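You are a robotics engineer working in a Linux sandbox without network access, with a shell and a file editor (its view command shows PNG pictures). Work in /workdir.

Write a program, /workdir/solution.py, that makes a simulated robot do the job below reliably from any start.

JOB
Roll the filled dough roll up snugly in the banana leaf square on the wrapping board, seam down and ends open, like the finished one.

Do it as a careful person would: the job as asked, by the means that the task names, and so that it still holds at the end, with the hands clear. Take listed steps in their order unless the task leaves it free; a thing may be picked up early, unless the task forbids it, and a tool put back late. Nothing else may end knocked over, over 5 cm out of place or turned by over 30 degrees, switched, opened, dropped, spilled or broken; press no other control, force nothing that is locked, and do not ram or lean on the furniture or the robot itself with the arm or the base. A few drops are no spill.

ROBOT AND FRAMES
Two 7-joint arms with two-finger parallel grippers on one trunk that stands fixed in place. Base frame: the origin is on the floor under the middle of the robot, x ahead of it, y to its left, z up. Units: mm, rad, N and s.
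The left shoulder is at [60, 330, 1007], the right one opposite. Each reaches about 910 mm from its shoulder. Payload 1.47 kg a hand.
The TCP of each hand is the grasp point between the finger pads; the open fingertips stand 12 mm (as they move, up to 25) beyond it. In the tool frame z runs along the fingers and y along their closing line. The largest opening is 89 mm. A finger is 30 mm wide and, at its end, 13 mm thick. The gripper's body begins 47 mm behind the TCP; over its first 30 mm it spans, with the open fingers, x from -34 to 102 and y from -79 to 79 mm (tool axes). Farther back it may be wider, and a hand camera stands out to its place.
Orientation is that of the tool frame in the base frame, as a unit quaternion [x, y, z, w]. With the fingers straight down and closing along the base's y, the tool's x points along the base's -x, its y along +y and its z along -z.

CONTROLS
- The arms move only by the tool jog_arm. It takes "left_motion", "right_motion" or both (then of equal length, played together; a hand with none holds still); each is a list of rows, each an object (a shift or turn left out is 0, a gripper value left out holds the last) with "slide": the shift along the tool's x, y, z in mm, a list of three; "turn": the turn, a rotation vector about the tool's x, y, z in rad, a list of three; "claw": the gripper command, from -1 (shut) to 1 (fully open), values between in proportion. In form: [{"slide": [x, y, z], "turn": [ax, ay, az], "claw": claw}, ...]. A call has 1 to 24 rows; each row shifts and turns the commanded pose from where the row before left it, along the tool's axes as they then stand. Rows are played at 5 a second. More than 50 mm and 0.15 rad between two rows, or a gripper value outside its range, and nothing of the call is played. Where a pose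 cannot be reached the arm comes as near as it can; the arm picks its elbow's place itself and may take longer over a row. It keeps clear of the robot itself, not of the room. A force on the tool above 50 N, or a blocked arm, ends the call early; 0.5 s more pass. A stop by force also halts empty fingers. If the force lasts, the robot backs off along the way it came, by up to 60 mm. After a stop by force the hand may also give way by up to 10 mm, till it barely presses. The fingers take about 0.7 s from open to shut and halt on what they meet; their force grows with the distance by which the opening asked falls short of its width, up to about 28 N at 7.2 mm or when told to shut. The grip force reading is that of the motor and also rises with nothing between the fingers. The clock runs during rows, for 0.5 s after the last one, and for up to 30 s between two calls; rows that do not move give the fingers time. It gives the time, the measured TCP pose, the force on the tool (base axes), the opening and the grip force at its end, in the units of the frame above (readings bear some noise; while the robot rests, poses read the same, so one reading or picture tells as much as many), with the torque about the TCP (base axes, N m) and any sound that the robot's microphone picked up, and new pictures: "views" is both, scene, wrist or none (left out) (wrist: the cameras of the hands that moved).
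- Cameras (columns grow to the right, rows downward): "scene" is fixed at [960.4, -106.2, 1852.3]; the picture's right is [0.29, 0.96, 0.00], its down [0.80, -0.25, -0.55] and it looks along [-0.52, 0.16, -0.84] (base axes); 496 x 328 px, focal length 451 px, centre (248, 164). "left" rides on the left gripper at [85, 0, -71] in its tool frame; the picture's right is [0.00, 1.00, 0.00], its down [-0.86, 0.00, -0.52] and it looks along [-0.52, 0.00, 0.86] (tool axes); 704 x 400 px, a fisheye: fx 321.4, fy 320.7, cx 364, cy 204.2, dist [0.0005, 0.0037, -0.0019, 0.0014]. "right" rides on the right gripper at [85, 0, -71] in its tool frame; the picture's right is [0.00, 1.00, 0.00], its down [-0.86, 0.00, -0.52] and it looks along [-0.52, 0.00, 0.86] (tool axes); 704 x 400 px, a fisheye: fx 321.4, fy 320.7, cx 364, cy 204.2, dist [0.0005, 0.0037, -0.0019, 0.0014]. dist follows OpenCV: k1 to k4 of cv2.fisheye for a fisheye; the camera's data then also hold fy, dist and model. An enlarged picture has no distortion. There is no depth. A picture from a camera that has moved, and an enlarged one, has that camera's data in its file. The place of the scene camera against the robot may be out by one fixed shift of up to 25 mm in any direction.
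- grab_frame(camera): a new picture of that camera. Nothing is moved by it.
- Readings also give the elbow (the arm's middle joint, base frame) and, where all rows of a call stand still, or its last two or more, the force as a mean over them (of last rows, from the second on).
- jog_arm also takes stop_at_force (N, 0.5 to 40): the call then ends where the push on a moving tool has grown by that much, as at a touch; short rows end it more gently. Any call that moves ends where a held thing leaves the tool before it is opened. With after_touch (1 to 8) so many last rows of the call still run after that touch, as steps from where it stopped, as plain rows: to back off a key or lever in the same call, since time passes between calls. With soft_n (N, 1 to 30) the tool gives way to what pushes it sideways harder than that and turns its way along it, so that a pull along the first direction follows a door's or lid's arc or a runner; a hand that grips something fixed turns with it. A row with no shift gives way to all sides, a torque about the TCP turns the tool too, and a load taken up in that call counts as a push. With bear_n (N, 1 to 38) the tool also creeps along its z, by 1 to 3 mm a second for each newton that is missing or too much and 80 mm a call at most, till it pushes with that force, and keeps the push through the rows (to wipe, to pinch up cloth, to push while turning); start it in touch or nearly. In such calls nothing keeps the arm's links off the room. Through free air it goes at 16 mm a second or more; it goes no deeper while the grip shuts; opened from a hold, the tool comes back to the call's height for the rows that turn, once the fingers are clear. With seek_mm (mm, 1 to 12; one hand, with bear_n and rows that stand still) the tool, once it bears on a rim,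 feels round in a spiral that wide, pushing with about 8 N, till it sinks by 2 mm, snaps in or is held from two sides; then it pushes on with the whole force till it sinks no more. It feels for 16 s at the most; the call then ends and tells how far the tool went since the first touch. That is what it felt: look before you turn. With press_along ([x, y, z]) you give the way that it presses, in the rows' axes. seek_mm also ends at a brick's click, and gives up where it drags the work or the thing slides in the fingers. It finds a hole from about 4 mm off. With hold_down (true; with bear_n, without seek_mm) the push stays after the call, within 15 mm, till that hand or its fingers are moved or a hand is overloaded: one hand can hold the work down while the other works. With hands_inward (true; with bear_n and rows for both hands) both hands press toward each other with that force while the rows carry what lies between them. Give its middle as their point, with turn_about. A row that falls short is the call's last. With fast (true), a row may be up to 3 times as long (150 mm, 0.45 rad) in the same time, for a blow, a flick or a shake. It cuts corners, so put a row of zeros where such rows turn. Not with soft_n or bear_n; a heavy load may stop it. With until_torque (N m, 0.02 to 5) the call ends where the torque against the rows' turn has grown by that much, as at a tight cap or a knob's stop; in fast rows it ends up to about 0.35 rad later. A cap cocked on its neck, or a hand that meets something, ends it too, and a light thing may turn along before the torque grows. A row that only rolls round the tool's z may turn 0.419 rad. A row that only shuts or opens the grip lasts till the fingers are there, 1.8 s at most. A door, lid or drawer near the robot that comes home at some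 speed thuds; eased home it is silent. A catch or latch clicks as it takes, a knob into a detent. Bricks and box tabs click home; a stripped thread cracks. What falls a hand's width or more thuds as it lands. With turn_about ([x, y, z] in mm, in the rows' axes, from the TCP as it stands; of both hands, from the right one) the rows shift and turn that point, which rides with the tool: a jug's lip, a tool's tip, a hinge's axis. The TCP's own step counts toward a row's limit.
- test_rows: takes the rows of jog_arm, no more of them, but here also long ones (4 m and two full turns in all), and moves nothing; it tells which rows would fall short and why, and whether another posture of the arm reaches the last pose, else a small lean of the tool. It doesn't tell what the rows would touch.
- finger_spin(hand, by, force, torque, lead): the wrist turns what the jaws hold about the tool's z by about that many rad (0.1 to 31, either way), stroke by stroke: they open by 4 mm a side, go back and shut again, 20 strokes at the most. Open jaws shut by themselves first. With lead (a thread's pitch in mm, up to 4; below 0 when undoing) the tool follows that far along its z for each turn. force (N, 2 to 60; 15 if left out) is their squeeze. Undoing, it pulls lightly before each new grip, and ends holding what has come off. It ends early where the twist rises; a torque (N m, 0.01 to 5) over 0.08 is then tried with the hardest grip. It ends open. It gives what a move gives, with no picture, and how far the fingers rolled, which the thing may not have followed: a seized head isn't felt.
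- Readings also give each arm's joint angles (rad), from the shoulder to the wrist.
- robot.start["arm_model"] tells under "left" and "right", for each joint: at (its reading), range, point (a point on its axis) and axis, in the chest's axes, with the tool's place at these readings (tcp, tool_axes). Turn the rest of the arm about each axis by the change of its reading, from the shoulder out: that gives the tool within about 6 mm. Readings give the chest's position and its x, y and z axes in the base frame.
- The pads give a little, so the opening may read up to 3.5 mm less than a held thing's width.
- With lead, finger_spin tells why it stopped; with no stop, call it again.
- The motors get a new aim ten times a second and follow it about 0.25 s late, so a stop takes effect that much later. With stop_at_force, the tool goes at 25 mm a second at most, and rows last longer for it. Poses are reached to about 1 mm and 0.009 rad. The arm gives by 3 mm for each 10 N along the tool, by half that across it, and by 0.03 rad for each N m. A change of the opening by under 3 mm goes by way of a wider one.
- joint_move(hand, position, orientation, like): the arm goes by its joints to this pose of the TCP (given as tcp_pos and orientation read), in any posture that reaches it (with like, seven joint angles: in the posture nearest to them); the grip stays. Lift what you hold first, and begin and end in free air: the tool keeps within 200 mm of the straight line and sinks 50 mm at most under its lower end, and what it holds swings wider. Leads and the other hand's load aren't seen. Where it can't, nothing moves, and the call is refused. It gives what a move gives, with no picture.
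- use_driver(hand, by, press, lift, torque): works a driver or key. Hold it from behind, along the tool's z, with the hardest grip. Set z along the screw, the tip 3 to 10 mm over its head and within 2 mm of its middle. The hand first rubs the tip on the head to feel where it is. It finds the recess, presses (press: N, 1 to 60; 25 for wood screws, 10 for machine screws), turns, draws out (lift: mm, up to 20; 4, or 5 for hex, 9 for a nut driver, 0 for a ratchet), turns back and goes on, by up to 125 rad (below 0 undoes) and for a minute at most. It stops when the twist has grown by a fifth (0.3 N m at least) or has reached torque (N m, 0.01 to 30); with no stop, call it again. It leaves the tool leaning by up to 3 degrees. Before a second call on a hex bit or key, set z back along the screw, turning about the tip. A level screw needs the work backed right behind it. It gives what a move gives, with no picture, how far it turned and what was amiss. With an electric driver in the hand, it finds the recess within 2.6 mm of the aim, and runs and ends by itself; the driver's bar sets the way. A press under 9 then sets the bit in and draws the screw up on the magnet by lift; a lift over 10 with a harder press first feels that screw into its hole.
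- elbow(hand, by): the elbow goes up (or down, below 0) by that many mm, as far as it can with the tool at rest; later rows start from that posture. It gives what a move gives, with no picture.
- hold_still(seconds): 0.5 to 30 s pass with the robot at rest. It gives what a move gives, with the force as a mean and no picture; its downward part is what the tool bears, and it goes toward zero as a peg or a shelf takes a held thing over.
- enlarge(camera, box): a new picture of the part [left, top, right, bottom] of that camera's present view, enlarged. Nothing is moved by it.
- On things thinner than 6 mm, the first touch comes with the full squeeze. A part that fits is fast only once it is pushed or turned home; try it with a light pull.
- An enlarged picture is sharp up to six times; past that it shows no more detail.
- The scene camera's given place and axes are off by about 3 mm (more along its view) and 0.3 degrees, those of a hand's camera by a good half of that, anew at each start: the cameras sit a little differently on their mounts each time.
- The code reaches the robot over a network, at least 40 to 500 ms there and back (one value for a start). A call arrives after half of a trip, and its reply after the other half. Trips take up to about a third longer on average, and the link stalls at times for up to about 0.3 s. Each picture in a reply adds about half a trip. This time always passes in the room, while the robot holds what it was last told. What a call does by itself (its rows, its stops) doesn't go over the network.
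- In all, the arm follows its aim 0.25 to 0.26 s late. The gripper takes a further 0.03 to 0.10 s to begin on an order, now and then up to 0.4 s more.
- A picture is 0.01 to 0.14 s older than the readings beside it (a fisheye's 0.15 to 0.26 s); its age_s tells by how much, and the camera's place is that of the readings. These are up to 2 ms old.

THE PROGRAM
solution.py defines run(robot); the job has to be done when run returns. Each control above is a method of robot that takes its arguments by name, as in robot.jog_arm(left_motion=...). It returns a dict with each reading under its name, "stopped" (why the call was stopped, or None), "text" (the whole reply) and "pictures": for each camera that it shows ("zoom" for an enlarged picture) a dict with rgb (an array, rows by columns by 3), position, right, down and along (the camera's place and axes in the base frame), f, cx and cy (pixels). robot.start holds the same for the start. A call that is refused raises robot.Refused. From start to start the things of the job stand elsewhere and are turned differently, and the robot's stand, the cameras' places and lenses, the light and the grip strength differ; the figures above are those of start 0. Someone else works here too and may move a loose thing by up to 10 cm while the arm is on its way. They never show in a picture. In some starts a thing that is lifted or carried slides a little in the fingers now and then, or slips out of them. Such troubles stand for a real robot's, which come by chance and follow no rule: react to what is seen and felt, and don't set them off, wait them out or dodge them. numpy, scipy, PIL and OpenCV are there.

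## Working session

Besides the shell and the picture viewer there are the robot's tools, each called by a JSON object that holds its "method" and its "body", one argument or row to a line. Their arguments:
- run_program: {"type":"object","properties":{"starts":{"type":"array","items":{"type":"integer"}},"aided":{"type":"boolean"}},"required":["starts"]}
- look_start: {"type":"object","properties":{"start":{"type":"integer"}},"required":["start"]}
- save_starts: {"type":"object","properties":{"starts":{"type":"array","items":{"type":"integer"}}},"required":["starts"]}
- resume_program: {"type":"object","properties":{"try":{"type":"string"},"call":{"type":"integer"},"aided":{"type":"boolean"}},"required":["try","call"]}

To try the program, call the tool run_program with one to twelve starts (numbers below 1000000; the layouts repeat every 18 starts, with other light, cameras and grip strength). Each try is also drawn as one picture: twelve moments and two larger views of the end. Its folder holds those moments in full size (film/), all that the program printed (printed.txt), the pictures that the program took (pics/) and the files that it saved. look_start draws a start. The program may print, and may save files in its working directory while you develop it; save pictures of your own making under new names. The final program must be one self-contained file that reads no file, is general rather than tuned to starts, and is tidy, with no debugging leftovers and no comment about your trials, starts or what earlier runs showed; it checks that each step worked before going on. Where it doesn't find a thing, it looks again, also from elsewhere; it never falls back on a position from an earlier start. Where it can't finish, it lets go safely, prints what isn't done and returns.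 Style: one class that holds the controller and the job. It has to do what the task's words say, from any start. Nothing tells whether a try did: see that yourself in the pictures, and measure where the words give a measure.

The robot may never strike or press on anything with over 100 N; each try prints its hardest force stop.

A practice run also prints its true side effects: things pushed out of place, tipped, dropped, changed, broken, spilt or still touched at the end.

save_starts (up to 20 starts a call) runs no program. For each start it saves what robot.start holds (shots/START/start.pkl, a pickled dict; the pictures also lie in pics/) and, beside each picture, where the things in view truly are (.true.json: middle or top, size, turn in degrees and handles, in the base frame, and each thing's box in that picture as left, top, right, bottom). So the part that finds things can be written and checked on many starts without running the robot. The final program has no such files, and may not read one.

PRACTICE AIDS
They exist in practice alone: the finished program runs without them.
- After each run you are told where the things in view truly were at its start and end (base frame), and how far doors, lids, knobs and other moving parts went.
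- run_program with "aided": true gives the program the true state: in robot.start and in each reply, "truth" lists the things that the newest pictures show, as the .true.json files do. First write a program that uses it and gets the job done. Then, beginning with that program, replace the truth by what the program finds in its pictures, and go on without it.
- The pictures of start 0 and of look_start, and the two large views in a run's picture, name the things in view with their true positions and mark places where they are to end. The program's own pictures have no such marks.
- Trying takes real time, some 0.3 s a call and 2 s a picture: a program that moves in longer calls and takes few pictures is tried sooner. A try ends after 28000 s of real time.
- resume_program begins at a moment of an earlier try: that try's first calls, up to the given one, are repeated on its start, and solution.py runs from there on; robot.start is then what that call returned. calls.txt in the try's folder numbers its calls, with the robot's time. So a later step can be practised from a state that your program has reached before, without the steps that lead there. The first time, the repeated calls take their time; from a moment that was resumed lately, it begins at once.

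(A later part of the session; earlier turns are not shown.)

View /workdir/m.png

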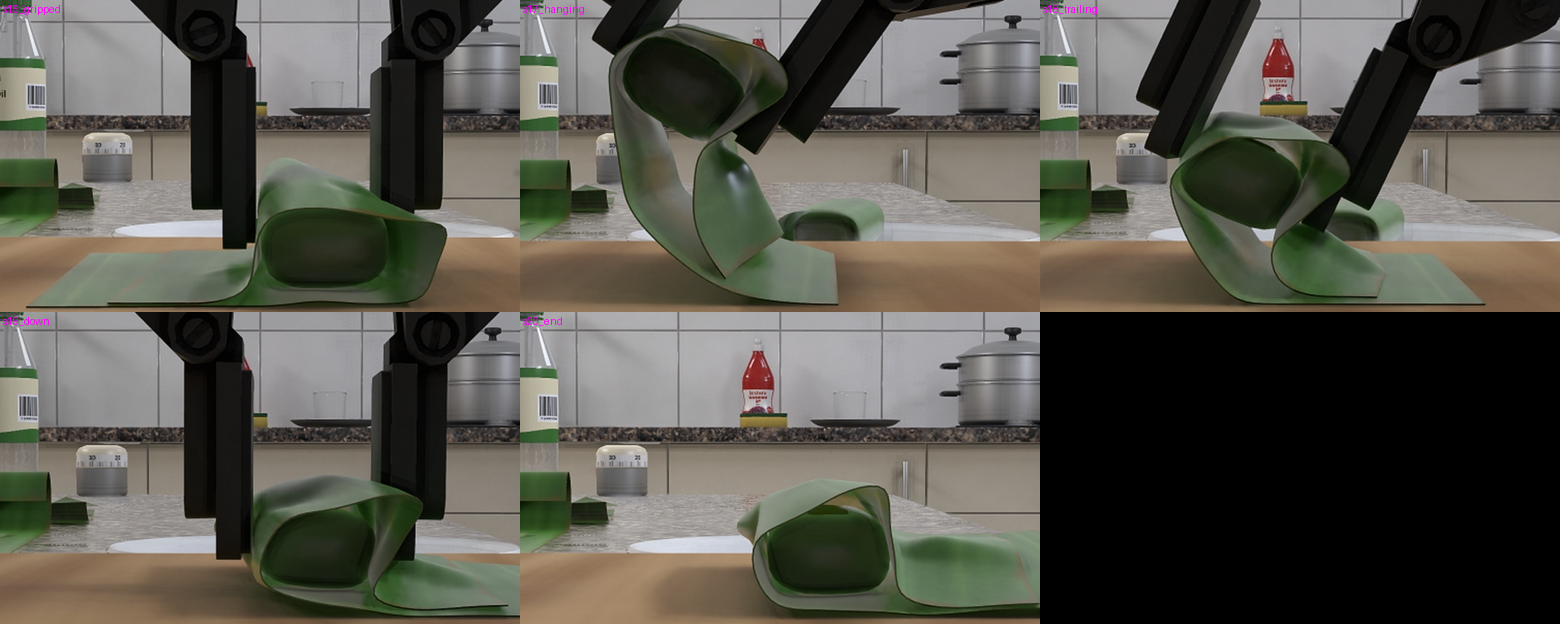

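View /workdir/runs/035_start0/film.png

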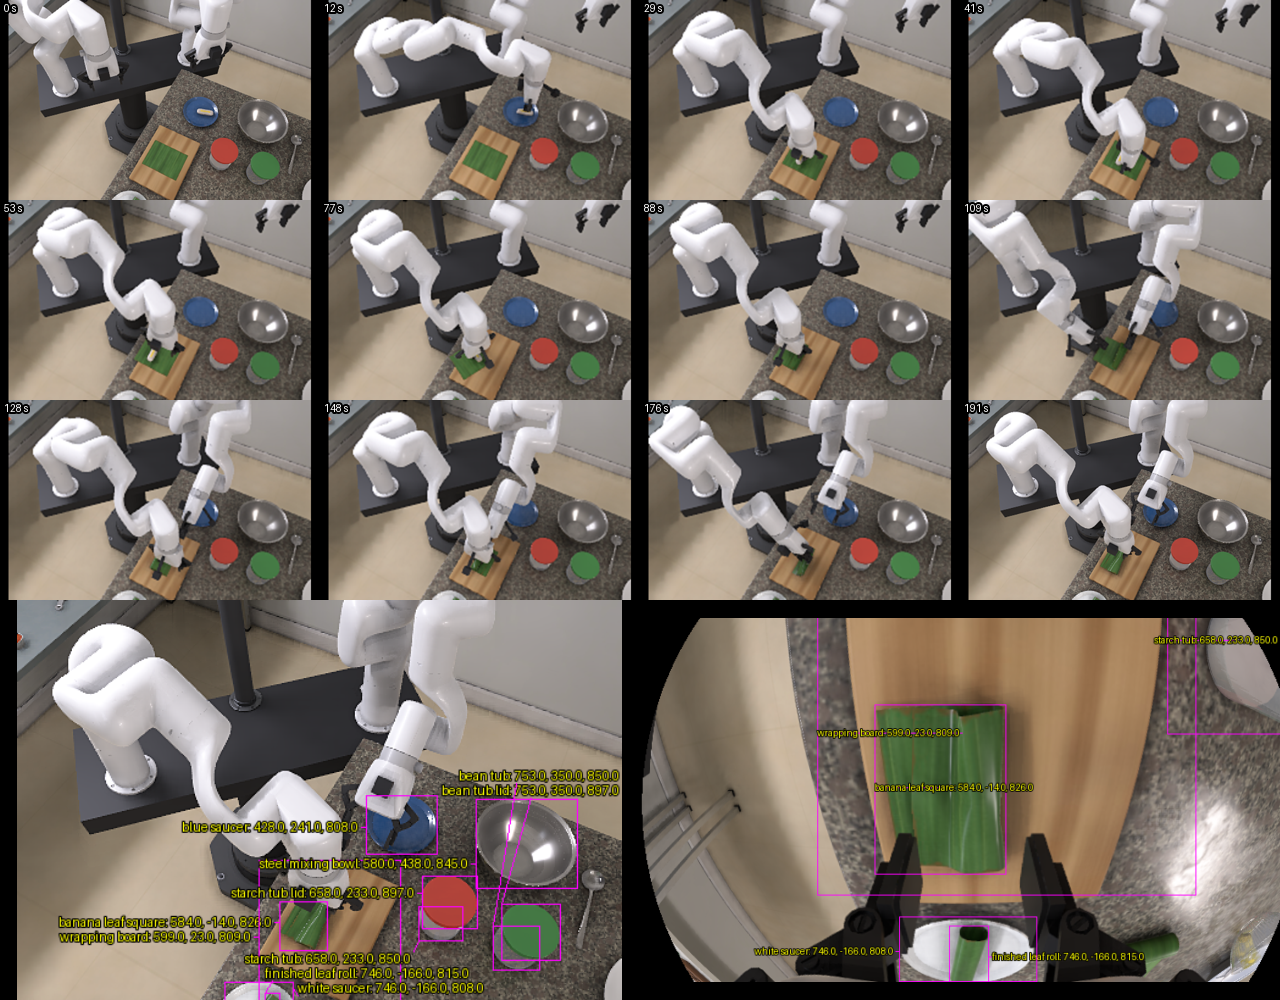

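```bash
cd /workdir; ls runs | sed -n '20,40p'; cat lib.py; for r in 024 025 026 027 028 029 030; do echo == $r; cat runs/${r}_*/printed.txt | cut -c1-220; done
```

```text
021_start17
022_start17
023_start17
024_start17
025_start17
026_start17
027_start17
028_start17
029_start17
030_start17
031_start17
032_start17
033_start17
034_start0
034_start8
035_start0
035_start8
import time
import numpy as np, cv2
from scipy.spatial.transform import Rotation as Rot, Slerp
from PIL import Image

def unit(v):
    v=np.asarray(v,float); return v/np.linalg.norm(v)
UP=np.array([0,0,1.])
def frame(z,y):
    z=unit(z); y=np.asarray(y,float); y=unit(y-z*(y@z)); return np.column_stack([np.cross(y,z),y,z])

class Base:
    def __init__(s,robot):
        s.r=robot; s.last=robot.start; s.cmd={}; s.claw={}
        for h in ('left','right'): s.sync(h)
        s.n=0
    def pose(s,h):
        return np.array(s.last[h+'_tcp_pos'],float),Rot.from_quat(s.last[h+'_orientation']).as_matrix()
    def sync(s,h): s.cmd[h]=s.pose(h)
    def rows(s,h,path,step=45,turn=0.14):
        p,R=s.cmd[h]; out=[]
        for w in path:
            q,Q=np.array(w[0],float),w[1]; c=w[2] if len(w)>2 else None
            rv=Rot.from_matrix(R.T@Q).as_rotvec()
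            n=max(1,int(np.ceil(np.linalg.norm(q-p)/step)),int(np.ceil(np.linalg.norm(rv)/turn)))
            d=(q-p)/n
            for i in range(n):
                row={'slide':[float(x) for x in R.T@d],'turn':[float(x) for x in rv/n]}
                if c is not None: row['claw']=float(c)
                out.append(row); R=R@Rot.from_rotvec(rv/n).as_matrix()
            p,R=q,Q
        s.cmd[h]=(p,R)
        return out
    def go(s,h,path,step=45,turn=0.14,views=None,sync=False,wait=0,quiet=False,**kw):
        if sync: s.sync(h)
        rows=s.rows(h,path,step,turn)+[{}]*0+[{'slide':[0,0,0]}]*wait
        for i in range(0,len(rows),24):
            k=dict(kw)
            if views and i+24>=len(rows): k['views']=views
            s.last=s.r.jog_arm(**{h+'_motion':rows[i:i+24]},**k)
            for ln in s.last['text'].split('\n'):
                if not ln.startswith(('left','right','chest','clock','stopped')) or 'short' in ln: print('NOTE',ln[:200])
            if s.last['stopped']:
                print('STOP',s.last['stopped'][:70]); s.sync(h); break
        if not quiet: s.say(h)
        if np.linalg.norm(s.pose(h)[0]-s.cmd[h][0])>12: raise RuntimeError('off target')
        return s.last
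    def say(s,h,tag=''):
        L=s.last
        print(tag,h[0],'t',L['clock'],'err',np.round(s.B.T@(np.array(L[h+'_tcp_pos'])-s.cmd[h][0]),1),'rot',np.round(np.degrees(s.B.T@Rot.from_matrix(s.pose(h)[1]@s.cmd[h][1].T).as_rotvec()),1),'F',np.round(s.B.T@L[h+'_ft_force'],1),'w',L[h+'_grip_width'],'g',L[h+'_gripper_force'],flush=True)
    def truth(s,name):
        for src in (s.last,s.r.start):
            for t in src.get('truth') or []:
                if t['name']==name: return t
    def proj(s,cam,P):
        d=np.atleast_2d(np.array(P,float))-np.array(cam['position'])
        x,y,z=d@np.array(cam['right']),d@np.array(cam['down']),d@np.array(cam['along'])
        if cam.get('model')=='fisheye':
            r=np.hypot(x,y)+1e-9; t=np.arctan2(r,z); k=cam['dist']
            td=t*(1+k[0]*t**2+k[1]*t**4+k[2]*t**6+k[3]*t**8)
            return np.stack([cam['cx']+cam['f']*td*x/r,cam['cy']+cam['fy']*td*y/r],-1)
        return np.stack([cam['cx']+cam['f']*x/z,cam['cy']+cam['f']*y/z],-1)
    def zoom(s,camname,cam,P,rad):
        uv=s.proj(cam,P)[0]; r=rad*cam['f']/np.linalg.norm(np.array(P)-cam['position'])
        H,W=cam['rgb'].shape[:2]
        box=[int(max(0,uv[0]-r)),int(max(0,uv[1]-r*.7)),int(min(W,uv[0]+r)),int(min(H,uv[1]+r*.7))]
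        return s.r.enlarge(camera=camname,box=box)['pictures']['zoom']
def claw(w): return max(-1,min(1,w/89*2-1))
def tip(w): return 12+np.sqrt(55**2-(w/2-9.035)**2)-42.04+1.0
class Exp(Base):
    def setup(s,corners=None):
        c=np.array(corners if corners is not None else s.truth('banana leaf square')['corners'],float)
        e=[c[1]-c[0],c[2]-c[1]]; u=max(e,key=np.linalg.norm); u[2]=0; u=unit(u)
        if u[0]<0: u=-u
        s.u=u; s.v=np.cross(UP,u); s.o=c.mean(0)-75*u; s.o[2]=818
        s.B=np.column_stack([s.u,s.v,UP]); s.eye=None; s.k=0
    def W(s,a,b,c): return s.o+s.B@np.array([a,b,c],float)
    def D(s,a,b,c): return s.B@np.array([a,b,c],float)
    def L(s,p): return np.round(s.B.T@(np.array(p,float)-s.o),1)
    def watch(s,h,side,a=40,dist=190,height=40,pitch=0.6):
        z=s.D(0,-side*np.cos(pitch),-np.sin(pitch)); y=s.D(side,0,0); R=frame(z,y)
        cam=s.W(a,side*dist,height); p=cam-R@np.array([85,0,-71.])
        s.jm(h,p+[0,0,110],R); s.go(h,[(p,R)],step=25,views='wrist',wait=2); s.eye=h; s.eyecam=s.last['pictures'][h]; s.side=side
    def jm(s,h,p,R,like=None):
        k={} if like is None else {'like':list(map(float,like))}
        s.last=s.r.joint_move(hand=h,position=[float(x) for x in p],orientation=[float(x) for x in Rot.from_matrix(R).as_quat()],**k); s.cmd[h]=(np.array(p,float),R); s.say(h,'JM'); print(s.last[h+'_joint angles'])
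    def snap(s,tag,a=40,rad=65,z=15,scene=False):
        pic=s.zoom(s.eye,s.eyecam,s.W(a,0,z),rad)
        im=pic['rgb'][::-1,::-1]
        Image.fromarray(np.ascontiguousarray(im)).save('s%02d_%s.png'%(s.k,tag)); s.k+=1
        if scene:
            pic=s.zoom('scene',s.r.start['pictures']['scene'],s.W(60,0,10),110)
            Image.fromarray(pic['rgb']).save('s%02d_%s_sc.png'%(s.k,tag)); s.k+=1
        return pic
    def rep(s,tag=''):
        r=s.r.grab_frame(camera=s.eye or 'scene')
        for t in r.get('truth') or []:
            if t['name']=='banana leaf square': print(tag,'LEAF',' '.join('(%.0f %.0f %.0f)'%tuple(s.L(c)) for c in t['corners']),'top',t['top_z']-818)
            if t['name']=='filled dough roll': print(tag,'ROLL',s.L(t['centre']),t['size'],'yaw',t['yaw'],'tilt',t['tilt'],np.array(t['foot_top_z'])-818); s.roll=s.L(t['centre'])
    def test(s,h,path):
        s.sync(h); rows=s.rows(h,path,1000,3); s.sync(h)
        r=s.r.test_rows(**{h+'_motion':rows}); print('TEST',{k:v for k,v in r.items() if k not in('pictures','truth')}); return r

    def fix(s,h):
        t=s.cmd[h]; s.go(h,[t],wait=1,quiet=True); s.go(h,[t],sync=True,wait=1)
    def FP(s,a,z,th,w,side=1,v=0,flip=False):
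        """pose with inner tip edge of front (side=1) / rear (-1) finger or middle (0) at (a,z)"""
        t=np.radians(th); zz=s.D(-np.sin(t),0,-np.cos(t)); y=s.D(np.cos(t),0,-np.sin(t))
        p=s.W(a,v,z)-side*y*w/2-zz*tip(w)
        return (p,frame(zz,-y if flip else y),claw(w))
    def fpath(s,pts,side=1,res=3.0,v=0):
        """interpolate (a,z,th,w) finely"""
        out=[]; pts=[np.array(p,float) for p in pts]
        for p,q in zip(pts,pts[1:]):
            d=q-p; n=max(1,int(np.ceil(max(np.hypot(d[0],d[1])/res,abs(d[2])/(1.5*res),abs(d[3])/(2*res)))))
            out+=[s.FP(*(p+d*(i+1)/n),side=side,v=v) for i in range(n)]
        return out
    def resume(s,corners,eye='left'):
        s.setup(corners); s.eye=eye; s.eyecam=s.r.grab_frame(camera=eye)['pictures'][eye]
        s.scenecam=None
    def cur(s,h,side=1,w=None):
        p,R=s.cmd[h]; w=s.last[h+'_grip_width'] if w is None else w
        z=s.B.T@R[:,2]; th=np.degrees(np.arctan2(-z[0],-z[2])); t=np.radians(th)
        q=s.L(p+R[:,2]*tip(w)+side*w/2*s.D(np.cos(t),0,-np.sin(t)))
        return (q[0],q[2],th,w)
def rot(p,deg):
    t=np.radians(deg); return np.array([p[0]*np.cos(t)+p[1]*np.sin(t),-p[0]*np.sin(t)+p[1]*np.cos(t)])
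C17=[[438.0, -46.0, 818.0], [519.0, -128.0, 818.0], [625.0, -22.0, 818.0], [544.0, 60.0, 818.0]]
C8=[[366.0, -194.0, 818.0], [515.0, -204.0, 818.0], [523.0, -89.0, 818.0], [374.0, -79.0, 818.0]]
def drag(b,by,at=90):
    h='right'; Q=frame(-UP,b.u)
    b.go(h,[b.FP(at,60,0,40,0),b.FP(at,8,0,40,0)],step=30,quiet=True); b.fix(h)
    b.go(h,[b.FP(at,-5,0,40,0)],step=1,stop_at_force=2,quiet=True); z=b.cur(h,0)[1]; print('touch',z)
    b.go(h,[b.FP(at+by,z-.3,0,40,0)],step=4,wait=1)
    b.go(h,[b.FP(at+by,40,0,40,0)],step=10,quiet=True)
def fetch(b,at):
    h='right'; t=b.truth('filled dough roll'); roll=np.array(t['centre']); a=np.radians(t['yaw']); ax=np.array([np.cos(a),np.sin(a),0])
    y=np.cross(UP,ax); y*=np.sign(y@[.5,1,0]); R=frame(-UP,y)
    b.go(h,[(b.cmd[h][0]+[0,0,60],b.cmd[h][1]),(roll+[0,0,110],R,claw(40))],quiet=True); g=roll+[0,0,tip(26)-3]
    b.go(h,[(g+[0,0,18],R)],step=20,quiet=True); b.fix(h); b.go(h,[(g,R)],step=5,quiet=True)
    b.go(h,[(g,R,claw(30)),(g,R,claw(23))],wait=2)
    b.go(h,[(g+[0,0,90],R)],step=20,quiet=True)
    b.go(h,[b.FP(at,90,0,23,0),b.FP(at,20,0,23,0)],step=30,quiet=True); b.fix(h)
    b.go(h,[b.FP(at,6,0,23,0)],step=3,wait=1,quiet=True); b.go(h,[b.FP(at,6,0,36,0)],wait=2,quiet=True)
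    b.go(h,[b.FP(at,60,0,36,0)],step=15,quiet=True)
def run_pts(b,pts,side,S,tag,h='right',res=3.0,v=0):
    for i in range(1,len(pts)):
        b.go(h,b.fpath([pts[i-1][:4],pts[i][:4]],side=side,res=res,v=v),quiet=len(pts[i])<5)
        if len(pts[i])>4: S('%s%d'%(tag,i))
def dragv(b,by,at=70,sg=1):
    h='right'; Q=frame(-UP,sg*b.v); P=lambda a,z:(b.W(a,0,z+tip(60)),Q,claw(60))
    b.go(h,[P(at,60),P(at,8)],step=30,quiet=True); b.fix(h)
    b.go(h,[P(at,-5)],step=1,stop_at_force=2,quiet=True); z=b.L(b.cmd[h][0])[2]-tip(60); print('touch',z)
    b.go(h,[P(at+by,z-.3)],step=4,wait=1)
    b.go(h,[P(at+by,40)],step=10,quiet=True)
def leaf(b):
    r=b.r.grab_frame(camera=b.eye or 'scene')
    for t in r.get('truth') or []:
        if t['name']=='banana leaf square': return np.array([b.L(c) for c in t['corners']])
def CP(b,a,z,th,w,f=0,v=0,flip=False):
    """jaws centred on (a,z), tips f beyond it"""
    t=np.radians(th); return b.FP(a-f*np.sin(t),z-f*np.cos(t),th,w,0,v,flip)
def cpath(b,pts,res=3.0,**k):
    out=[]; pts=[np.array(p,float) for p in pts]
    for p,q in zip(pts,pts[1:]):
        d=q-p; n=max(1,int(np.ceil(max(np.hypot(d[0],d[1])/res,abs(d[2])/(1.5*res),abs(d[3])/(2*res),abs(d[4])/res))))
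        out+=[CP(b,*(p+d*(i+1)/n),**k) for i in range(n)]
    return out
def run_c(b,pts,S,tag,h='right',res=3.0,**k):
    for i in range(1,len(pts)):
        b.go(h,cpath(b,[pts[i-1][:5],pts[i][:5]],res=res,**k),quiet=len(pts[i])<6,wait=1 if len(pts[i])>5 else 0)
        if len(pts[i])>5: S('%s%d'%(tag,i))
def shift_eye(b,du):
    p,R=b.cmd['left']; b.go('left',[(p+b.u*du,R)],step=25,wait=2,views='wrist',quiet=True); b.eyecam=b.last['pictures']['left']
def yawpath(pose,deg,centre):
    out=[]
    for k in range(1,7):
        T=Rot.from_rotvec(UP*np.radians(deg*k/6)).as_matrix(); out.append((centre+T@(pose[0]-centre),T@pose[1])+tuple(pose[2:]))
    return out
def dragv2(b,by,at=70,sg=1,press=1.0):
    h='right'; Q=frame(-UP,sg*b.v); P=lambda a,z:(b.W(a,0,z+tip(60)),Q,claw(60))
    b.go(h,[P(at,60),P(at,8)],step=30,quiet=True); b.fix(h)
    b.go(h,[P(at,-5)],step=1,stop_at_force=2,quiet=True); z=b.L(b.cmd[h][0])[2]-tip(60); print('touch',z)
    b.go(h,[P(at+by,z)],step=4,wait=1,bear_n=2.5); print('z after',b.L(b.pose(h)[0])[2]-tip(60)); b.sync(h)
    b.go(h,[P(at+by,40)],step=10,quiet=True)
def holdpose(b,a,v,z,lam=60):
    l=np.radians(lam); zz=b.D(0,-np.sin(l),-np.cos(l)); y=b.D(0,-np.cos(l),np.sin(l))
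    return (b.W(a,v,z)+7*y-zz*tip(0),frame(zz,y),-1)
def multi(b,t,a=40,rad=70):
    sc=b.r.grab_frame(camera='scene')['pictures']['scene'] if not hasattr(b,'sc') else b.sc
    b.sc=sc
    Image.fromarray(b.zoom('scene',sc,b.W(a,0,15),rad+30)['rgb']).save('s%02d_%s_sc.png'%(b.k,t)); b.k+=1
    r=b.r.grab_frame(camera='left'); Image.fromarray(np.ascontiguousarray(np.rot90(r['pictures']['left']['rgb'][:,150:550],-1))).save('s%02d_%s_l.png'%(b.k,t)); b.k+=1
    for x in r.get('truth') or []:
        if x['name']=='banana leaf square': print(t,'LEAF',' '.join('(%.0f %.0f %.0f)'%tuple(b.L(c)) for c in x['corners']),'top',x['top_z']-818)
        if x['name']=='filled dough roll': print(t,'ROLL',b.L(x['centre']),'yaw',x['yaw'],'tilt',x['tilt'])
def fpath2(b,pts,side,res=3.0,v=0,flip=False):
    out=[]; pts=[np.array(p[:4],float) for p in pts]
    for p,q in zip(pts,pts[1:]):
        d=q-p; n=max(1,int(np.ceil(max(np.hypot(d[0],d[1])/res,abs(d[2])/(1.5*res),abs(d[3])/(2*res)))))
        out+=[b.FP(*(p+d*(i+1)/n),side=side,v=v,flip=flip) for i in range(n)]
    return out
def play(b,pts,side,S,tag,h='right',**k):
    seg=[pts[0]]
    for i,p in enumerate(pts[1:],1):
        seg.append(p)
        if len(p)>4 or i==len(pts)-1:
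            b.go(h,fpath2(b,seg,side,**k),quiet=False); seg=[p]
            if len(p)>4 and S: S('%s%d'%(tag,i))
def other(p,side):
    """same pose given by the other finger"""
    t=np.radians(p[2]); return (p[0]-side*p[3]*np.cos(t),p[1]+side*p[3]*np.sin(t),p[2],p[3])
def towatch(b,a=45,like=(0.134,-0.492,0.185,2.883,-1.185,-0.487,-2.215)):
    z=b.D(0,-np.cos(.6),-np.sin(.6)); R=frame(z,b.u); p=b.W(a,290,30)-R@np.array([85,0,-71.])
    b.jm('left',p+[0,0,100],R,like=like); b.go('left',[(p,R,1)],step=25,wait=3,views='wrist',quiet=True); b.eyecam=b.last['pictures']['left']
JH=(0.2,-0.06,0.22,2.918,-0.457,-0.787,1.728)
def topin(b,a):
    q=holdpose(b,a,130,100)
    b.go('left',[(b.cmd['left'][0]+[0,0,100],b.cmd['left'][1],-1)],quiet=True); b.jm('left',q[0],q[1],like=JH)
def pin(b,a,v,z):
    b.go('left',[holdpose(b,a,v,38)],step=15,quiet=True); b.fix('left'); b.go('left',[holdpose(b,a,v,z)],step=4,wait=1)
def towatch(b,a=45,like=(0.134,-0.492,0.185,2.883,-1.185,-0.487,-2.215)):
    z=b.D(0,-np.cos(.6),-np.sin(.6)); R=frame(z,b.u); p=b.W(a,290,30)-R@np.array([85,0,-71.])
    b.jm('left',p+[0,0,100],R,like=like); b.go('left',[(p,R,1)],step=25,wait=3,views='wrist',quiet=True); b.eyecam=b.last['pictures']['left']; b.eye='left'
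def fetch(b,at):
    h='right'
    for attempt in range(4):
        b.last=dict(b.last,truth=b.r.grab_frame(camera='scene').get('truth'))
        t=b.truth('filled dough roll'); roll=np.array(t['centre']); a=np.radians(t['yaw']); ax=np.array([np.cos(a),np.sin(a),0])
        y=np.cross(UP,ax); y*=np.sign(y@[.5,1,0]); R=frame(-UP,y)
        b.go(h,[(roll+[0,0,80],R,claw(42))],quiet=True); g=roll+[0,0,tip(26)-3]
        b.go(h,[(g+[0,0,18],R)],step=20,quiet=True); b.fix(h); b.go(h,[(g,R)],step=5,quiet=True)
        b.go(h,[(g,R,claw(30)),(g,R,claw(22))],wait=2)
        b.go(h,[(g+[0,0,45],R)],step=15)
        if b.last['stopped'] or b.last['right_grip_width']<23.5: continue
        b.go(h,[b.FP(at,45,0,22,0),b.FP(at,20,0,22,0)],step=30)
        if b.last['stopped'] or b.last['right_grip_width']<23.5: continue
        b.fix(h)
        b.go(h,[b.FP(at,6,0,22,0)],step=3,wait=1,quiet=True); b.go(h,[b.FP(at,6,0,36,0)],wait=2,quiet=True)
        b.go(h,[b.FP(at,60,0,36,0)],step=15,quiet=True)
        return
def softpin(b,a,v,n=1.0,z=20):
    b.go('left',[holdpose(b,a,v,38)],step=15,quiet=True); b.fix('left'); b.go('left',[holdpose(b,a,v,z)],step=5,wait=1)
    R=b.cmd['left'][1]
    b.last=b.r.jog_arm(left_motion=[{'slide':[0,0,0]}]*10,bear_n=n,hold_down=True,press_along=[float(x) for x in R.T@-UP])
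    b.say('left','PIN'); print([l for l in b.last['text'].split('\n') if not l.startswith(('left','right','chest'))]); b.sync('left')
def leafpose(b):
    c=leaf(b); c=c[np.argsort(c[:,0])]; n=c[:2].mean(0); f=c[2:].mean(0); d=f-n
< truncated lines 266-342 >
...0] yaw 138.0 tilt 1 [ 0. 17.]
 r t 132.2 err [-0.  -0.6 -0.5] rot [ 0.1 -0.1  0.2] F [0.4 0.2 0.3] w 80.0 g 0.1
 LEAF (25 53 13) (26 -63 11) (78 -64 16) (81 51 12) top 25.0
 ROLL [54.1 -3.2  9. ] [72.0, 26.0, 17.0] yaw 138.0 tilt 1 [ 0. 17.]
 r t 134.2 err [-0.5  0.4 -1.4] rot [ 0.1 -0.1  0.2] F [-0.6  0.1 -0.1] w 80.0 g 0.0
 LEAF (28 53 8) (28 -62 14) (87 -63 9) (88 52 6) top 21.0
 ROLL [54.1 -3.2  9. ] [72.0, 26.0, 17.0] yaw 138.0 tilt 1 [ 0. 17.]
 r t 137.8 err [-0.8  0.4 -0.3] rot [ 0.2 -0.2  0.2] F [-0.8  0.6 -1. ] w 8.0 g 0.1
 LEAF (27 53 14) (29 -63 15) (87 -63 8) (86 53 5) top 21.0
 ROLL [54.1 -3.2  9. ] [72.0, 26.0, 17.0] yaw 138.0 tilt 0 [ 0. 17.]
 r t 141.2 err [-0.1  0.4 -1.2] rot [0.  0.3 0.1] F [-0.2 -0.4  0.1] w 50.4 g 0.2
 LEAF (5 53 9) (8 -63 12) (72 -61 10) (71 53 10) top 41.0
 ROLL [54.1 -3.2  9. ] [72.0, 26.0, 17.0] yaw 138.0 tilt 1 [ 0. 17.]
 r t 143.6 err [ 0.8 -0.1 -1.3] rot [-0.   0.4  0.1] F [0.4 0.8 0.3] w 45.0 g 0.0
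 LEAF (5 53 7) (4 -62 6) (73 -60 14) (70 53 8) top 39.0
 ROLL [52.7 -3.2  9. ] [72.0, 26.0, 17.0] yaw 137.0 tilt 3 [-1. 18.]
 r t 145.6 err [ 0.7 -0.2 -1.6] rot [-0.1  0.2  0.1] F [-1.1  0.1  0.3] w 26.8 g 7.5
 LEAF (14 53 8) (12 -62 5) (70 -62 40) (67 53 11) top 42.0
 ROLL [52.7 -3.2  9. ] [72.0, 26.0, 17.0] yaw 136.0 tilt 8 [-1. 20.]
== 026
JM l t 93.1 err [-0.1  0.2  0.1] rot [-0.1  0.1  0.1] F [-0.4 -0.   0.5] w 0.0 g 22.7
[0.044, -0.054, 0.353, 2.913, -0.49, -0.805, 1.742]
 l t 97.3 err [-0.7  0.6 -0.4] rot [-0.1 -0.  -0.2] F [-0.5 -0.9 -0.8] w 0.0 g 22.8
 l t 99.3 err [ 0.2  1.1 -0.1] rot [-0.1 -0.  -0.2] F [-0.8  0.6  0.8] w 0.0 g 22.5
 LEAF (-43 51 -4) (-41 -63 -3) (66 -62 9) (66 53 7) top 36.0
 r t 105.6 err [0.  0.5 0.1] rot [ 0.1 -0.  -0.2] F [0.1 0.6 0.3] w 80.1 g 0.1
 r t 113.7 err [-0.1 -0.2 -0.3] rot [-0.1 -0.1  0. ] F [-0.1  0.2 -0.6] w 80.1 g 0.1
b5 LEAF (5 46 79) (2 -68 70) (74 -60 6) (63 55 6) top 79.0
b5 ROLL [54.1 -3.2  9. ] yaw 143.0 tilt 1
 r t 116.1 err [ 0.2  0.6 -0.1] rot [-0.2  0.1 -0.2] F [ 0.3 -0.7 -0.1] w 80.1 g 0.0
b7 LEAF (30 51 17) (40 -64 12) (84 -63 62) (63 54 5) top 79.0
JM l t 126.0 err [0.  0.  0.2] rot [ 0.  -0.   0.1] F [-0.1 -0.3 -0.4] w 0.0 g 22.5
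[0.04, -0.412, 0.182, 2.887, -1.147, -0.567, -2.351]
 LEAF (30 51 16) (40 -64 13) (96 -63 27) (92 51 14) top 34.0
 ROLL [54.8 -2.5  9. ] [72.0, 26.0, 17.0] yaw 143.0 tilt 1 [ 0. 17.]
 r t 131.1 err [-0.1  0.4 -0.6] rot [-0.2  0.   0.1] F [ 0.5  0.4 -0.5] w 80.1 g 0.1
 LEAF (33 51 13) (41 -64 13) (102 -65 11) (99 50 0) top 27.0
 ROLL [55.6 -3.2  9. ] [72.0, 26.0, 17.0] yaw 143.0 tilt 3 [ 0. 18.]
 r t 133.2 err [ 0.1 -0.5 -0.1] rot [-0.1 -0.1  0.1] F [ 0.3 -0.4  0. ] w 80.1 g 0.2
 LEAF (35 51 13) (42 -63 8) (109 -61 3) (104 54 0) top 20.0
 ROLL [55.6 -3.2  9. ] [72.0, 26.0, 17.0] yaw 143.0 tilt 3 [-1. 18.]
 r t 135.0 err [ 0. -0.  2.] rot [-0.2  0.1  0.2] F [-1.4  0.7  4.5] w 80.4 g 0.7
 LEAF (38 51 10) (45 -63 12) (116 -60 0) (111 55 0) top 20.0
 ROLL [57.7 -2.5  9. ] [72.0, 26.0, 17.0] yaw 143.0 tilt 12 [-2. 20.]
== 027
JM l t 142.5 err [0.1 0.2 0.3] rot [ 0.1 -0.1  0.1] F [0.1 0.4 0.4] w 0.1 g 22.6
[0.106, -0.07, 0.332, 2.923, -0.445, -0.791, 1.735]
 l t 146.6 err [ 0.3  0.6 -0.1] rot [ 0.1 -0.1 -0. ] F [-0.4 -0.6  0. ] w 0.1 g 22.7
 l t 148.4 err [0.2 0.7 0.4] rot [ 0.1 -0.1 -0. ] F [-0.   0.3 -0.1] w 0.1 g 22.8
 r t 152.7 err [-0.5  0.3  0.4] rot [ 0.  0. -0.] F [-0.3  0.3  0.3] w 50.0 g 0.0
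pinned LEAF (39 53 12) (44 -63 14) (111 -63 3) (112 52 0) top 24.0
 r t 157.2 err [-0.5  0.5 -0.2] rot [ 0.  0. -0.] F [-0.8 -0.1  0.7] w 27.2 g 5.9
JM l t 166.3 err [ 0.2  0.2 -0.2] rot [ 0.   0.1 -0.1] F [1.1 0.4 0.1] w 0.1 g 22.7
[0.021, -0.511, 0.36, 2.925, -1.066, -0.541, -2.251]
 LEAF (39 -60 8) (102 -63 0) (109 51 0) (39 54 10) top 25.0
 ROLL [56.3 -2.5 10. ] [72.0, 26.0, 17.0] yaw 135.0 tilt 13 [-2. 22.]
 r t 173.1 err [ 0.1  0.3 -0.7] rot [ 0.  -0.1 -0. ] F [ 0.8 -0.2 -0.7] w 27.2 g 5.1
 LEAF (5 -61 38) (46 -64 4) (55 50 0) (5 53 40) top 55.0
 ROLL [19.5 -2.5 41. ] [72.0, 26.0, 17.0] yaw 135.0 tilt 13 [28. 53.]
 r t 176.5 err [ 0.  -0.4 -0.6] rot [ 0.  -0.1 -0. ] F [-0.7 -0.3  0. ] w 27.2 g 5.0
 LEAF (-70 -61 38) (-29 -65 4) (-21 49 -1) (-70 53 40) top 55.0
 ROLL [-54.8  -3.2  40. ] [72.0, 26.0, 17.0] yaw 135.0 tilt 13 [28. 52.]
 r t 179.2 err [-0.6  0.4 -0.8] rot [ 0.  -0.1 -0. ] F [-0.4 -0.  -0.6] w 27.2 g 5.4
 LEAF (-71 54 13) (-71 -60 11) (-17 -63 -14) (-17 51 -18) top 28.0
 ROLL [-55.5  -2.5  13. ] [72.0, 26.0, 17.0] yaw 135.0 tilt 13 [ 1. 26.]
 r t 182.3 err [-0.1 -0.4 -1.3] rot [ 0.  -0.1 -0. ] F [ 0.6 -0.3  0.2] w 27.2 g 5.4
 LEAF (-46 53 12) (-46 -61 10) (-17 -64 -18) (-15 52 10) top 28.0
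 ROLL [-30.7  -3.2  13. ] [72.0, 26.0, 17.0] yaw 135.0 tilt 13 [ 1. 25.]
 r t 184.8 err [-0.1 -1.1 -1.2] rot [ 0.  -0.1 -0. ] F [-0.9 -0.4 -0.6] w 27.2 g 5.2
 LEAF (-31 53 12) (-31 -62 10) (-0 -63 12) (0 52 10) top 28.0
 ROLL [-15.9  -3.9  13. ] [72.0, 26.0, 17.0] yaw 135.0 tilt 13 [ 1. 25.]
 r t 188.5 err [-0.9 -0.2 -0.7] rot [ 0.  -0.1 -0. ] F [-0.5  0.6 -1.3] w 27.2 g 5.0
 LEAF (-2 51 0) (2 -65 0) (34 -62 11) (34 52 10) top 27.0
 ROLL [18.8 -3.2 12. ] [72.0, 26.0, 17.0] yaw 135.0 tilt 13 [ 0. 24.]
 r t 191.7 err [ 0.6 -0.4 -0.5] rot [ 0.  -0.1 -0. ] F [-0.8 -1.1  2.8] w 27.2 g 5.9
 LEAF (19 51 0) (24 -64 0) (57 -63 9) (58 53 8) top 25.0
 ROLL [42.8 -3.2 10. ] [72.0, 26.0, 17.0] yaw 135.0 tilt 13 [-2. 22.]
 r t 193.7 err [ 0.6 -0.1 -1. ] rot [ 0.  -0.1 -0. ] F [ 0.7  0.  -0.1] w 44.2 g 0.0
 LEAF (20 51 0) (24 -64 0) (57 -63 9) (58 53 9) top 25.0
 ROLL [42.1 -2.5  9. ] [72.0, 26.0, 17.0] yaw 135.0 tilt 4 [ 0. 19.]
 r t 196.7 err [-0.7  0.2 -0.9] rot [ 0.  -0.1 -0. ] F [-0.  -0.4  1.1] w 44.2 g 0.1
 LEAF (20 51 0) (24 -64 0) (57 -63 9) (58 53 9) top 25.0
 ROLL [42.1 -2.5  9. ] [72.0, 26.0, 17.0] yaw 135.0 tilt 4 [ 0. 19.]
end LEAF (20 51 0) (24 -64 0) (57 -63 9) (58 53 9) top 25.0
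end ROLL [42.1 -2.5  9. ] yaw 135.0 tilt 4
== 028
 r t 9.2 err [0.6 0.4 0.1] rot [ 0.3 -0.1 -0.1] F [ 0.5 -0.6  0.8] w 60.3 g 0.0
STOP stopped in row 10 (right hand): the force on the tool changed by as mu
touch 0.6924948989628419
 r t 14.3 err [-0.2 -0.  -0.1] rot [-0.3 -0.  -0.1] F [ 0.7 -0.8  3. ] w 60.3 g 0.7
z after 0.5924948989628405
 r t 22.3 err [0.2 0.2 0.1] rot [ 0.1 -0.2  0.1] F [0.9 0.2 0.4] w 40.3 g 0.1
 r t 25.4 err [ 0.3  1.1 -0.2] rot [0.4 0.3 0.1] F [0.6 0.2 0.7] w 25.4 g 5.8
NOTE heard: thud
STOP stopped in row 3 (right hand): the held thing left the tool; the comma
 r t 30.0 err [-0.4  0.1 -0.4] rot [ 0.1  0.2 -0.1] F [-0.2  1.3  0.8] w 22.8 g 0.0
JM l t 57.0 err [ 0.2  0.2 -0.1] rot [ 0.  -0.3  0.2] F [0.  1.8 0.1] w 88.9 g 0.0
[0.082, -0.443, 0.197, 2.909, -1.096, -0.538, -2.356]
 LEAF (-37 57 -1) (-37 -58 -1) (113 -58 0) (113 57 0) top 0.0
 ROLL [124.1 279.   -5. ] [72.0, 26.0, 17.0] yaw -39.0 tilt 7 [-15.   5.]
 r t 65.5 err [ 0.1  0.3 -0.2] rot [0.4 0.1 0. ] F [-0.5  0.9  0.5] w 69.9 g 0.1
 r t 79.0 err [-0.5 -1.8  0.2] rot [ 0.3 -0.  -0.3] F [-0.2 -0.2 -0.4] w 60.1 g 0.1
Traceback (most recent call last):
  File "solution.py", line 231, in run
    play(b,pts,-1,S,'a')
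    ~~~~^^^^^^^^^^^^^^^^
  File "solution.py", line 209, in play
    if len(p)>4 and S: S('%s%d'%(tag,i))
                       ~^^^^^^^^^^^^^^^^
  File "solution.py", line 224, in S
    def S(t,a=None,rad=55,z=18): b.snap(t,a=c if a is None else a,rad=rad,z=z); b.rep()
                                 ~~~~~~^^^^^^^^^^^^^^^^^^^^^^^^^^^^^^^^^^^^^^^
  File "solution.py", line 88, in snap
    pic=s.zoom(s.eye,s.eyecam,s.W(a,0,z),rad)
  File "solution.py", line 67, in zoom
    return s.r.enlarge(camera=camname,box=box)['pictures']['zoom']
           ~~~~~~~~~~~^^^^^^^^^^^^^^^^^^^^^^^^
Refused: no such camera
== 029
 r t 9.0 err [ 0.5  0.2 -0.3] rot [ 0.1 -0.  -0.2] F [ 0.  -0.3  0. ] w 60.1 g 0.1
STOP stopped in row 8 (right hand): the force on the tool changed by as muc
touch 0.7924948989628433
 r t 13.8 err [ 0.3 -0.1 -0.7] rot [ 0.  -0.3 -0.1] F [0.6 0.4 4.8] w 60.1 g 0.7
z after 0.09249489896284047
 r t 21.2 err [-0.4  0.5  0.8] rot [ 0.  -0.4 -0.1] F [ 0.  -0.3 -0.1] w 42.1 g 0.1
 r t 24.2 err [-0.1 -0.8  0.5] rot [ 0.  -0.4 -0.1] F [-0.4  0.1  0.6] w 25.0 g 7.9
 r t 25.4 err [-1.1 -1.8  0.3] rot [ 0.  -0.4 -0.1] F [ 0.5 -0.1 -0.2] w 25.5 g 7.4
 r t 28.1 err [ 1.1 -0.8  2.3] rot [ 0.  -0.1 -0. ] F [-0.6 -0.1 -0.4] w 25.4 g 8.2
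 r t 30.0 err [-0.5 -0.7 -1.2] rot [-0.1 -0.1  0.1] F [-1.3  0.1  0.1] w 25.4 g 8.0
JM l t 39.1 err [-0.   0.4  0.1] rot [ 0.  -0.3  0.1] F [-1.3 -0.6  0.5] w 88.9 g 0.1
[0.084, -0.443, 0.194, 2.909, -1.096, -0.538, -2.356]
 LEAF (-37 56 -1) (-34 -59 -1) (116 -56 0) (113 60 0) top 0.0
 ROLL [30.1 -0.4  9. ] [72.0, 26.0, 17.0] yaw -44.0 tilt 3 [ 0. 18.]
 r t 47.6 err [ 0.5  0.3 -0.5] rot [ 0.2 -0.  -0.1] F [0.7 0.1 0.6] w 70.3 g 0.0
 r t 54.7 err [ 0.9 -0.7 -0.1] rot [-0.2 -0.1  0. ] F [0.5 0.4 0.1] w 59.8 g 0.0
 LEAF (-15 56 44) (-14 -59 41) (116 -56 0) (113 60 0) top 44.0
 ROLL [30.1 -0.4  9. ] [72.0, 26.0, 17.0] yaw -45.0 tilt 2 [ 0. 18.]
 r t 57.0 err [0.7 0.1 0.1] rot [-0.1  0.2  0.1] F [-0.3 -0.4 -1.2] w 45.6 g 0.0
 LEAF (5 57 33) (5 -59 49) (116 -56 0) (113 60 0) top 51.0
 ROLL [30.1 -0.4  9. ] [72.0, 26.0, 17.0] yaw -45.0 tilt 3 [ 0. 18.]
 r t 59.6 err [1.6 0.  0.7] rot [-0.2  0.2  0.1] F [-0.2 -0.1  0.7] w 25.6 g 8.0
 LEAF (15 57 23) (16 -58 53) (119 -57 0) (118 58 0) top 54.0
 ROLL [32.2 -1.1  9. ] [72.0, 26.0, 17.0] yaw -45.0 tilt 7 [-1. 19.]
 r t 65.6 err [1.3 0.1 2.4] rot [-0.1  0.2 -0.1] F [-1.1  0.1  5.4] w 25.0 g 5.7
 LEAF (-35 58 -1) (-38 -57 -1) (65 -60 53) (66 55 19) top 57.0
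 ROLL [47.8  0.4  9. ] [72.0, 26.0, 17.0] yaw 135.0 tilt 16 [-3. 21.]
 r t 70.0 err [0.7 0.5 0.4] rot [-0.1  0.2  0.1] F [ 0.   0.7 -0.7] w 70.2 g 0.0
 LEAF (-37 57 -1) (-38 -58 -2) (64 -58 22) (63 56 18) top 55.0
 ROLL [45.7  1.1  9. ] [72.0, 26.0, 17.0] yaw 135.0 tilt 6 [-1. 18.]
 r t 72.5 err [1.  0.1 0.1] rot [-0.1  0.2  0.1] F [0.3 0.4 0. ] w 70.2 g 0.1
 LEAF (-37 57 -1) (-38 -58 -2) (60 -58 6) (60 56 6) top 25.0
 ROLL [45.7  1.1  9. ] [72.0, 26.0, 17.0] yaw 135.0 tilt 5 [-1. 18.]
JM l t 79.0 err [-0.  -0.2  0.3] rot [-0.  -0.   0.1] F [-0.4  0.2  0.3] w 0.1 g 22.4
[0.089, -0.066, 0.347, 2.922, -0.445, -0.796, 1.733]
 l t 83.2 err [-0.1 -0.5  0.2] rot [ 0.1 -0.1  0.1] F [-0.4 -0.5  0. ] w 0.1 g 22.6
 l t 85.2 err [ 0.5 -1.1 -0.6] rot [-0.1 -0.1  0.1] F [-0.5  0.4  1.9] w 0.1 g 22.7
 LEAF (-46 -49 -3) (49 -60 15) (67 52 4) (-31 65 0) top 34.0
 ROLL [42.8 -0.4 10. ] [72.0, 26.0, 17.0] yaw 128.0 tilt 6 [-2. 23.]
 r t 91.3 err [ 0.4 -0.2  0.1] rot [-0.1  0.  -0.2] F [ 0.4 -0.1  0.4] w 80.0 g 0.1
 r t 100.6 err [-0.4 -1.  -1.7] rot [-0.2  0.1 -0. ] F [ 0.8 -1.1 -0.5] w 80.0 g 0.8
b7 LEAF (22 60 14) (26 -57 14) (70 -44 54) (68 51 5) top 54.0
b7 ROLL [42.8 -0.4 10. ] [72.0, 26.0, 17.0] yaw 127.0 tilt 7 [-2. 23.]
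JM l t 110.0 err [ 0.6  0.2 -0.2] rot [0.  0.  0.2] F [-0.1  0.1  0. ] w 0.1 g 22.9
[0.068, -0.426, 0.183, 2.899, -1.117, -0.55, -2.353]
 LEAF (20 60 14) (27 -56 15) (74 -44 48) (53 69 39) top 48.0
 ROLL [46.4  0.4  9. ] [72.0, 26.0, 17.0] yaw 128.0 tilt 6 [-1. 19.]
 r t 115.2 err [-0.6 -1.4 -1.8] rot [-0.2  0.1 -0.1] F [ 0.9  0.2 -0.1] w 80.0 g 0.1
 LEAF (22 60 19) (29 -56 15) (84 -46 17) (63 68 21) top 25.0
 ROLL [46.4  0.4  9. ] [72.0, 26.0, 17.0] yaw 129.0 tilt 6 [-1. 18.]
 r t 117.2 err [-0.7 -0.1 -1.4] rot [-0.2  0.1 -0.1] F [-1.1 -0.3  0.6] w 80.0 g 0.4
 LEAF (27 59 15) (31 -58 10) (84 -48 4) (70 65 12) top 24.0
 ROLL [47.1 -0.4  9. ] [72.0, 26.0, 17.0] yaw 129.0 tilt 8 [-2. 19.]
 r t 118.9 err [-0.1 -0.5 -0.1] rot [-0.3  0.2  0. ] F [ 0.7 -0.8  3.6] w 80.2 g 0.9
 LEAF (36 59 15) (35 -58 9) (90 -49 0) (78 65 4) top 26.0
 ROLL [49.9 -0.4  9. ] [72.0, 26.0, 17.0] yaw 129.0 tilt 20 [-3. 22.]
 r t 120.6 err [ 0.3 -1.1 -1. ] rot [-0.2  0.2 -0.1] F [ 0.8 -0.9  2.8] w 80.2 g 0.5
 LEAF (40 58 14) (36 -58 11) (94 -51 0) (85 63 0) top 27.0
 ROLL [51.3 -0.4 10. ] [72.0, 26.0, 17.0] yaw 130.0 tilt 26 [-4. 24.]
 r t 122.3 err [-0.1 -0.4 -1.7] rot [-0.2  0.2 -0.1] F [ 0.4 -0.2 -0.5] w 80.0 g 0.0
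 LEAF (29 58 17) (32 -58 10) (85 -51 0) (72 63 4) top 26.0
 ROLL [44.9  0.4  9. ] [72.0, 26.0, 17.0] yaw 133.0 tilt 2 [ 0. 17.]
== 030
 r t 74.6 err [ 0.6 -1.2 -0.3] rot [-0.1 -0.   0.3] F [0.5 0.4 0.6] w 70.1 g 0.1
 LEAF (-47 41 -4) (-31 -73 -1) (65 -59 8) (58 56 8) top 45.0
 ROLL [47.1 -0.4  9. ] [72.0, 26.0, 17.0] yaw 137.0 tilt 5 [-1. 19.]
 r t 76.6 err [ 0.4  0.1 -0.3] rot [-0.1 -0.   0.3] F [-0.1 -0.3  0. ] w 70.1 g 0.1
 LEAF (-47 41 -4) (-31 -73 -1) (63 -59 9) (58 56 8) top 39.0
 ROLL [46.4  0.4  9. ] [72.0, 26.0, 17.0] yaw 137.0 tilt 5 [-1. 19.]
 r t 78.6 err [-0.2 -0.9  0.1] rot [-0.1  0.1  0.2] F [ 1.2  0.9 -0.5] w 70.1 g 0.1
 LEAF (-47 41 -4) (-31 -73 -1) (65 -59 7) (58 56 9) top 26.0
 ROLL [47.1 -0.4  9. ] [72.0, 26.0, 17.0] yaw 137.0 tilt 4 [-1. 18.]
 r t 80.6 err [ 1.1 -0.4 -0.9] rot [-0.2  0.2  0.2] F [-0.1  0.   0. ] w 70.1 g 0.0
 LEAF (-47 41 -4) (-31 -73 -1) (65 -59 7) (60 56 8) top 19.0
 ROLL [47.8  0.4  9. ] [72.0, 26.0, 17.0] yaw 137.0 tilt 1 [ 0. 18.]
 r t 82.3 err [ 1.1 -0.2  0.1] rot [0.1 0.1 0.3] F [-0.2  0.4  0.6] w 70.1 g 0.0
 LEAF (-46 42 -4) (-31 -72 -1) (65 -59 8) (61 56 9) top 19.0
 ROLL [47.8  0.4  9. ] [72.0, 26.0, 17.0] yaw 136.0 tilt 4 [-1. 19.]
 r t 83.8 err [ 1.8 -0.4 -0.5] rot [-0.1  0.3  0.4] F [-0.1  0.2  0. ] w 70.1 g 0.1
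 LEAF (-43 44 -2) (-29 -71 0) (67 -58 8) (63 57 9) top 19.0
 ROLL [50.6  0.4  9. ] [72.0, 26.0, 17.0] yaw 137.0 tilt 6 [-1. 19.]
 r t 85.8 err [ 1.4 -0.5 -1.1] rot [ 0.  -0.   0.3] F [ 0.4  0.7 -0.7] w 70.1 g 0.0
 LEAF (-43 44 -2) (-29 -71 0) (68 -58 7) (64 56 8) top 19.0
 ROLL [51.3  1.1  9. ] [72.0, 26.0, 17.0] yaw 136.0 tilt 1 [ 0. 18.]
 r t 87.4 err [ 2.  -0.3 -0.5] rot [-0.   0.1  0.3] F [ 0.1 -0.1 -0.3] w 70.1 g 0.0
 LEAF (-43 44 -2) (-29 -71 0) (70 -58 12) (65 57 7) top 24.0
 ROLL [51.3  1.1  9. ] [72.0, 26.0, 17.0] yaw 136.0 tilt 2 [ 0. 18.]
 r t 89.4 err [ 1.6  0.  -1.2] rot [-0.   0.1  0.3] F [ 0.2 -0.2  0.1] w 70.1 g 0.1
 LEAF (-43 44 -2) (-29 -71 0) (71 -58 10) (66 57 7) top 31.0
 ROLL [51.3  1.1  9. ] [72.0, 26.0, 17.0] yaw 136.0 tilt 2 [ 0. 18.]
 r t 92.1 err [ 1.1 -0.3 -0.3] rot [-0.   0.1  0.3] F [-0.2 -0.1 -0.1] w 70.1 g 0.1
 LEAF (-43 44 -2) (-29 -71 0) (70 -58 11) (65 57 14) top 47.0
 ROLL [51.3  1.1  9. ] [72.0, 26.0, 17.0] yaw 136.0 tilt 1 [ 0. 18.]
 r t 95.7 err [ 0.6  0.1 -0. ] rot [-0.   0.1  0.3] F [-0.4  0.1  0.6] w 70.1 g 0.1
 LEAF (-43 44 -2) (-29 -71 0) (116 -53 19) (103 61 14) top 19.0
 ROLL [51.3  1.1  9. ] [72.0, 26.0, 17.0] yaw 136.0 tilt 2 [ 0. 18.]
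 LEAF (-43 44 -2) (-29 -71 0) (116 -53 19) (103 61 14) top 19.0
 ROLL [51.3  1.1  9. ] [72.0, 26.0, 17.0] yaw 136.0 tilt 2 [ 0. 18.]
```

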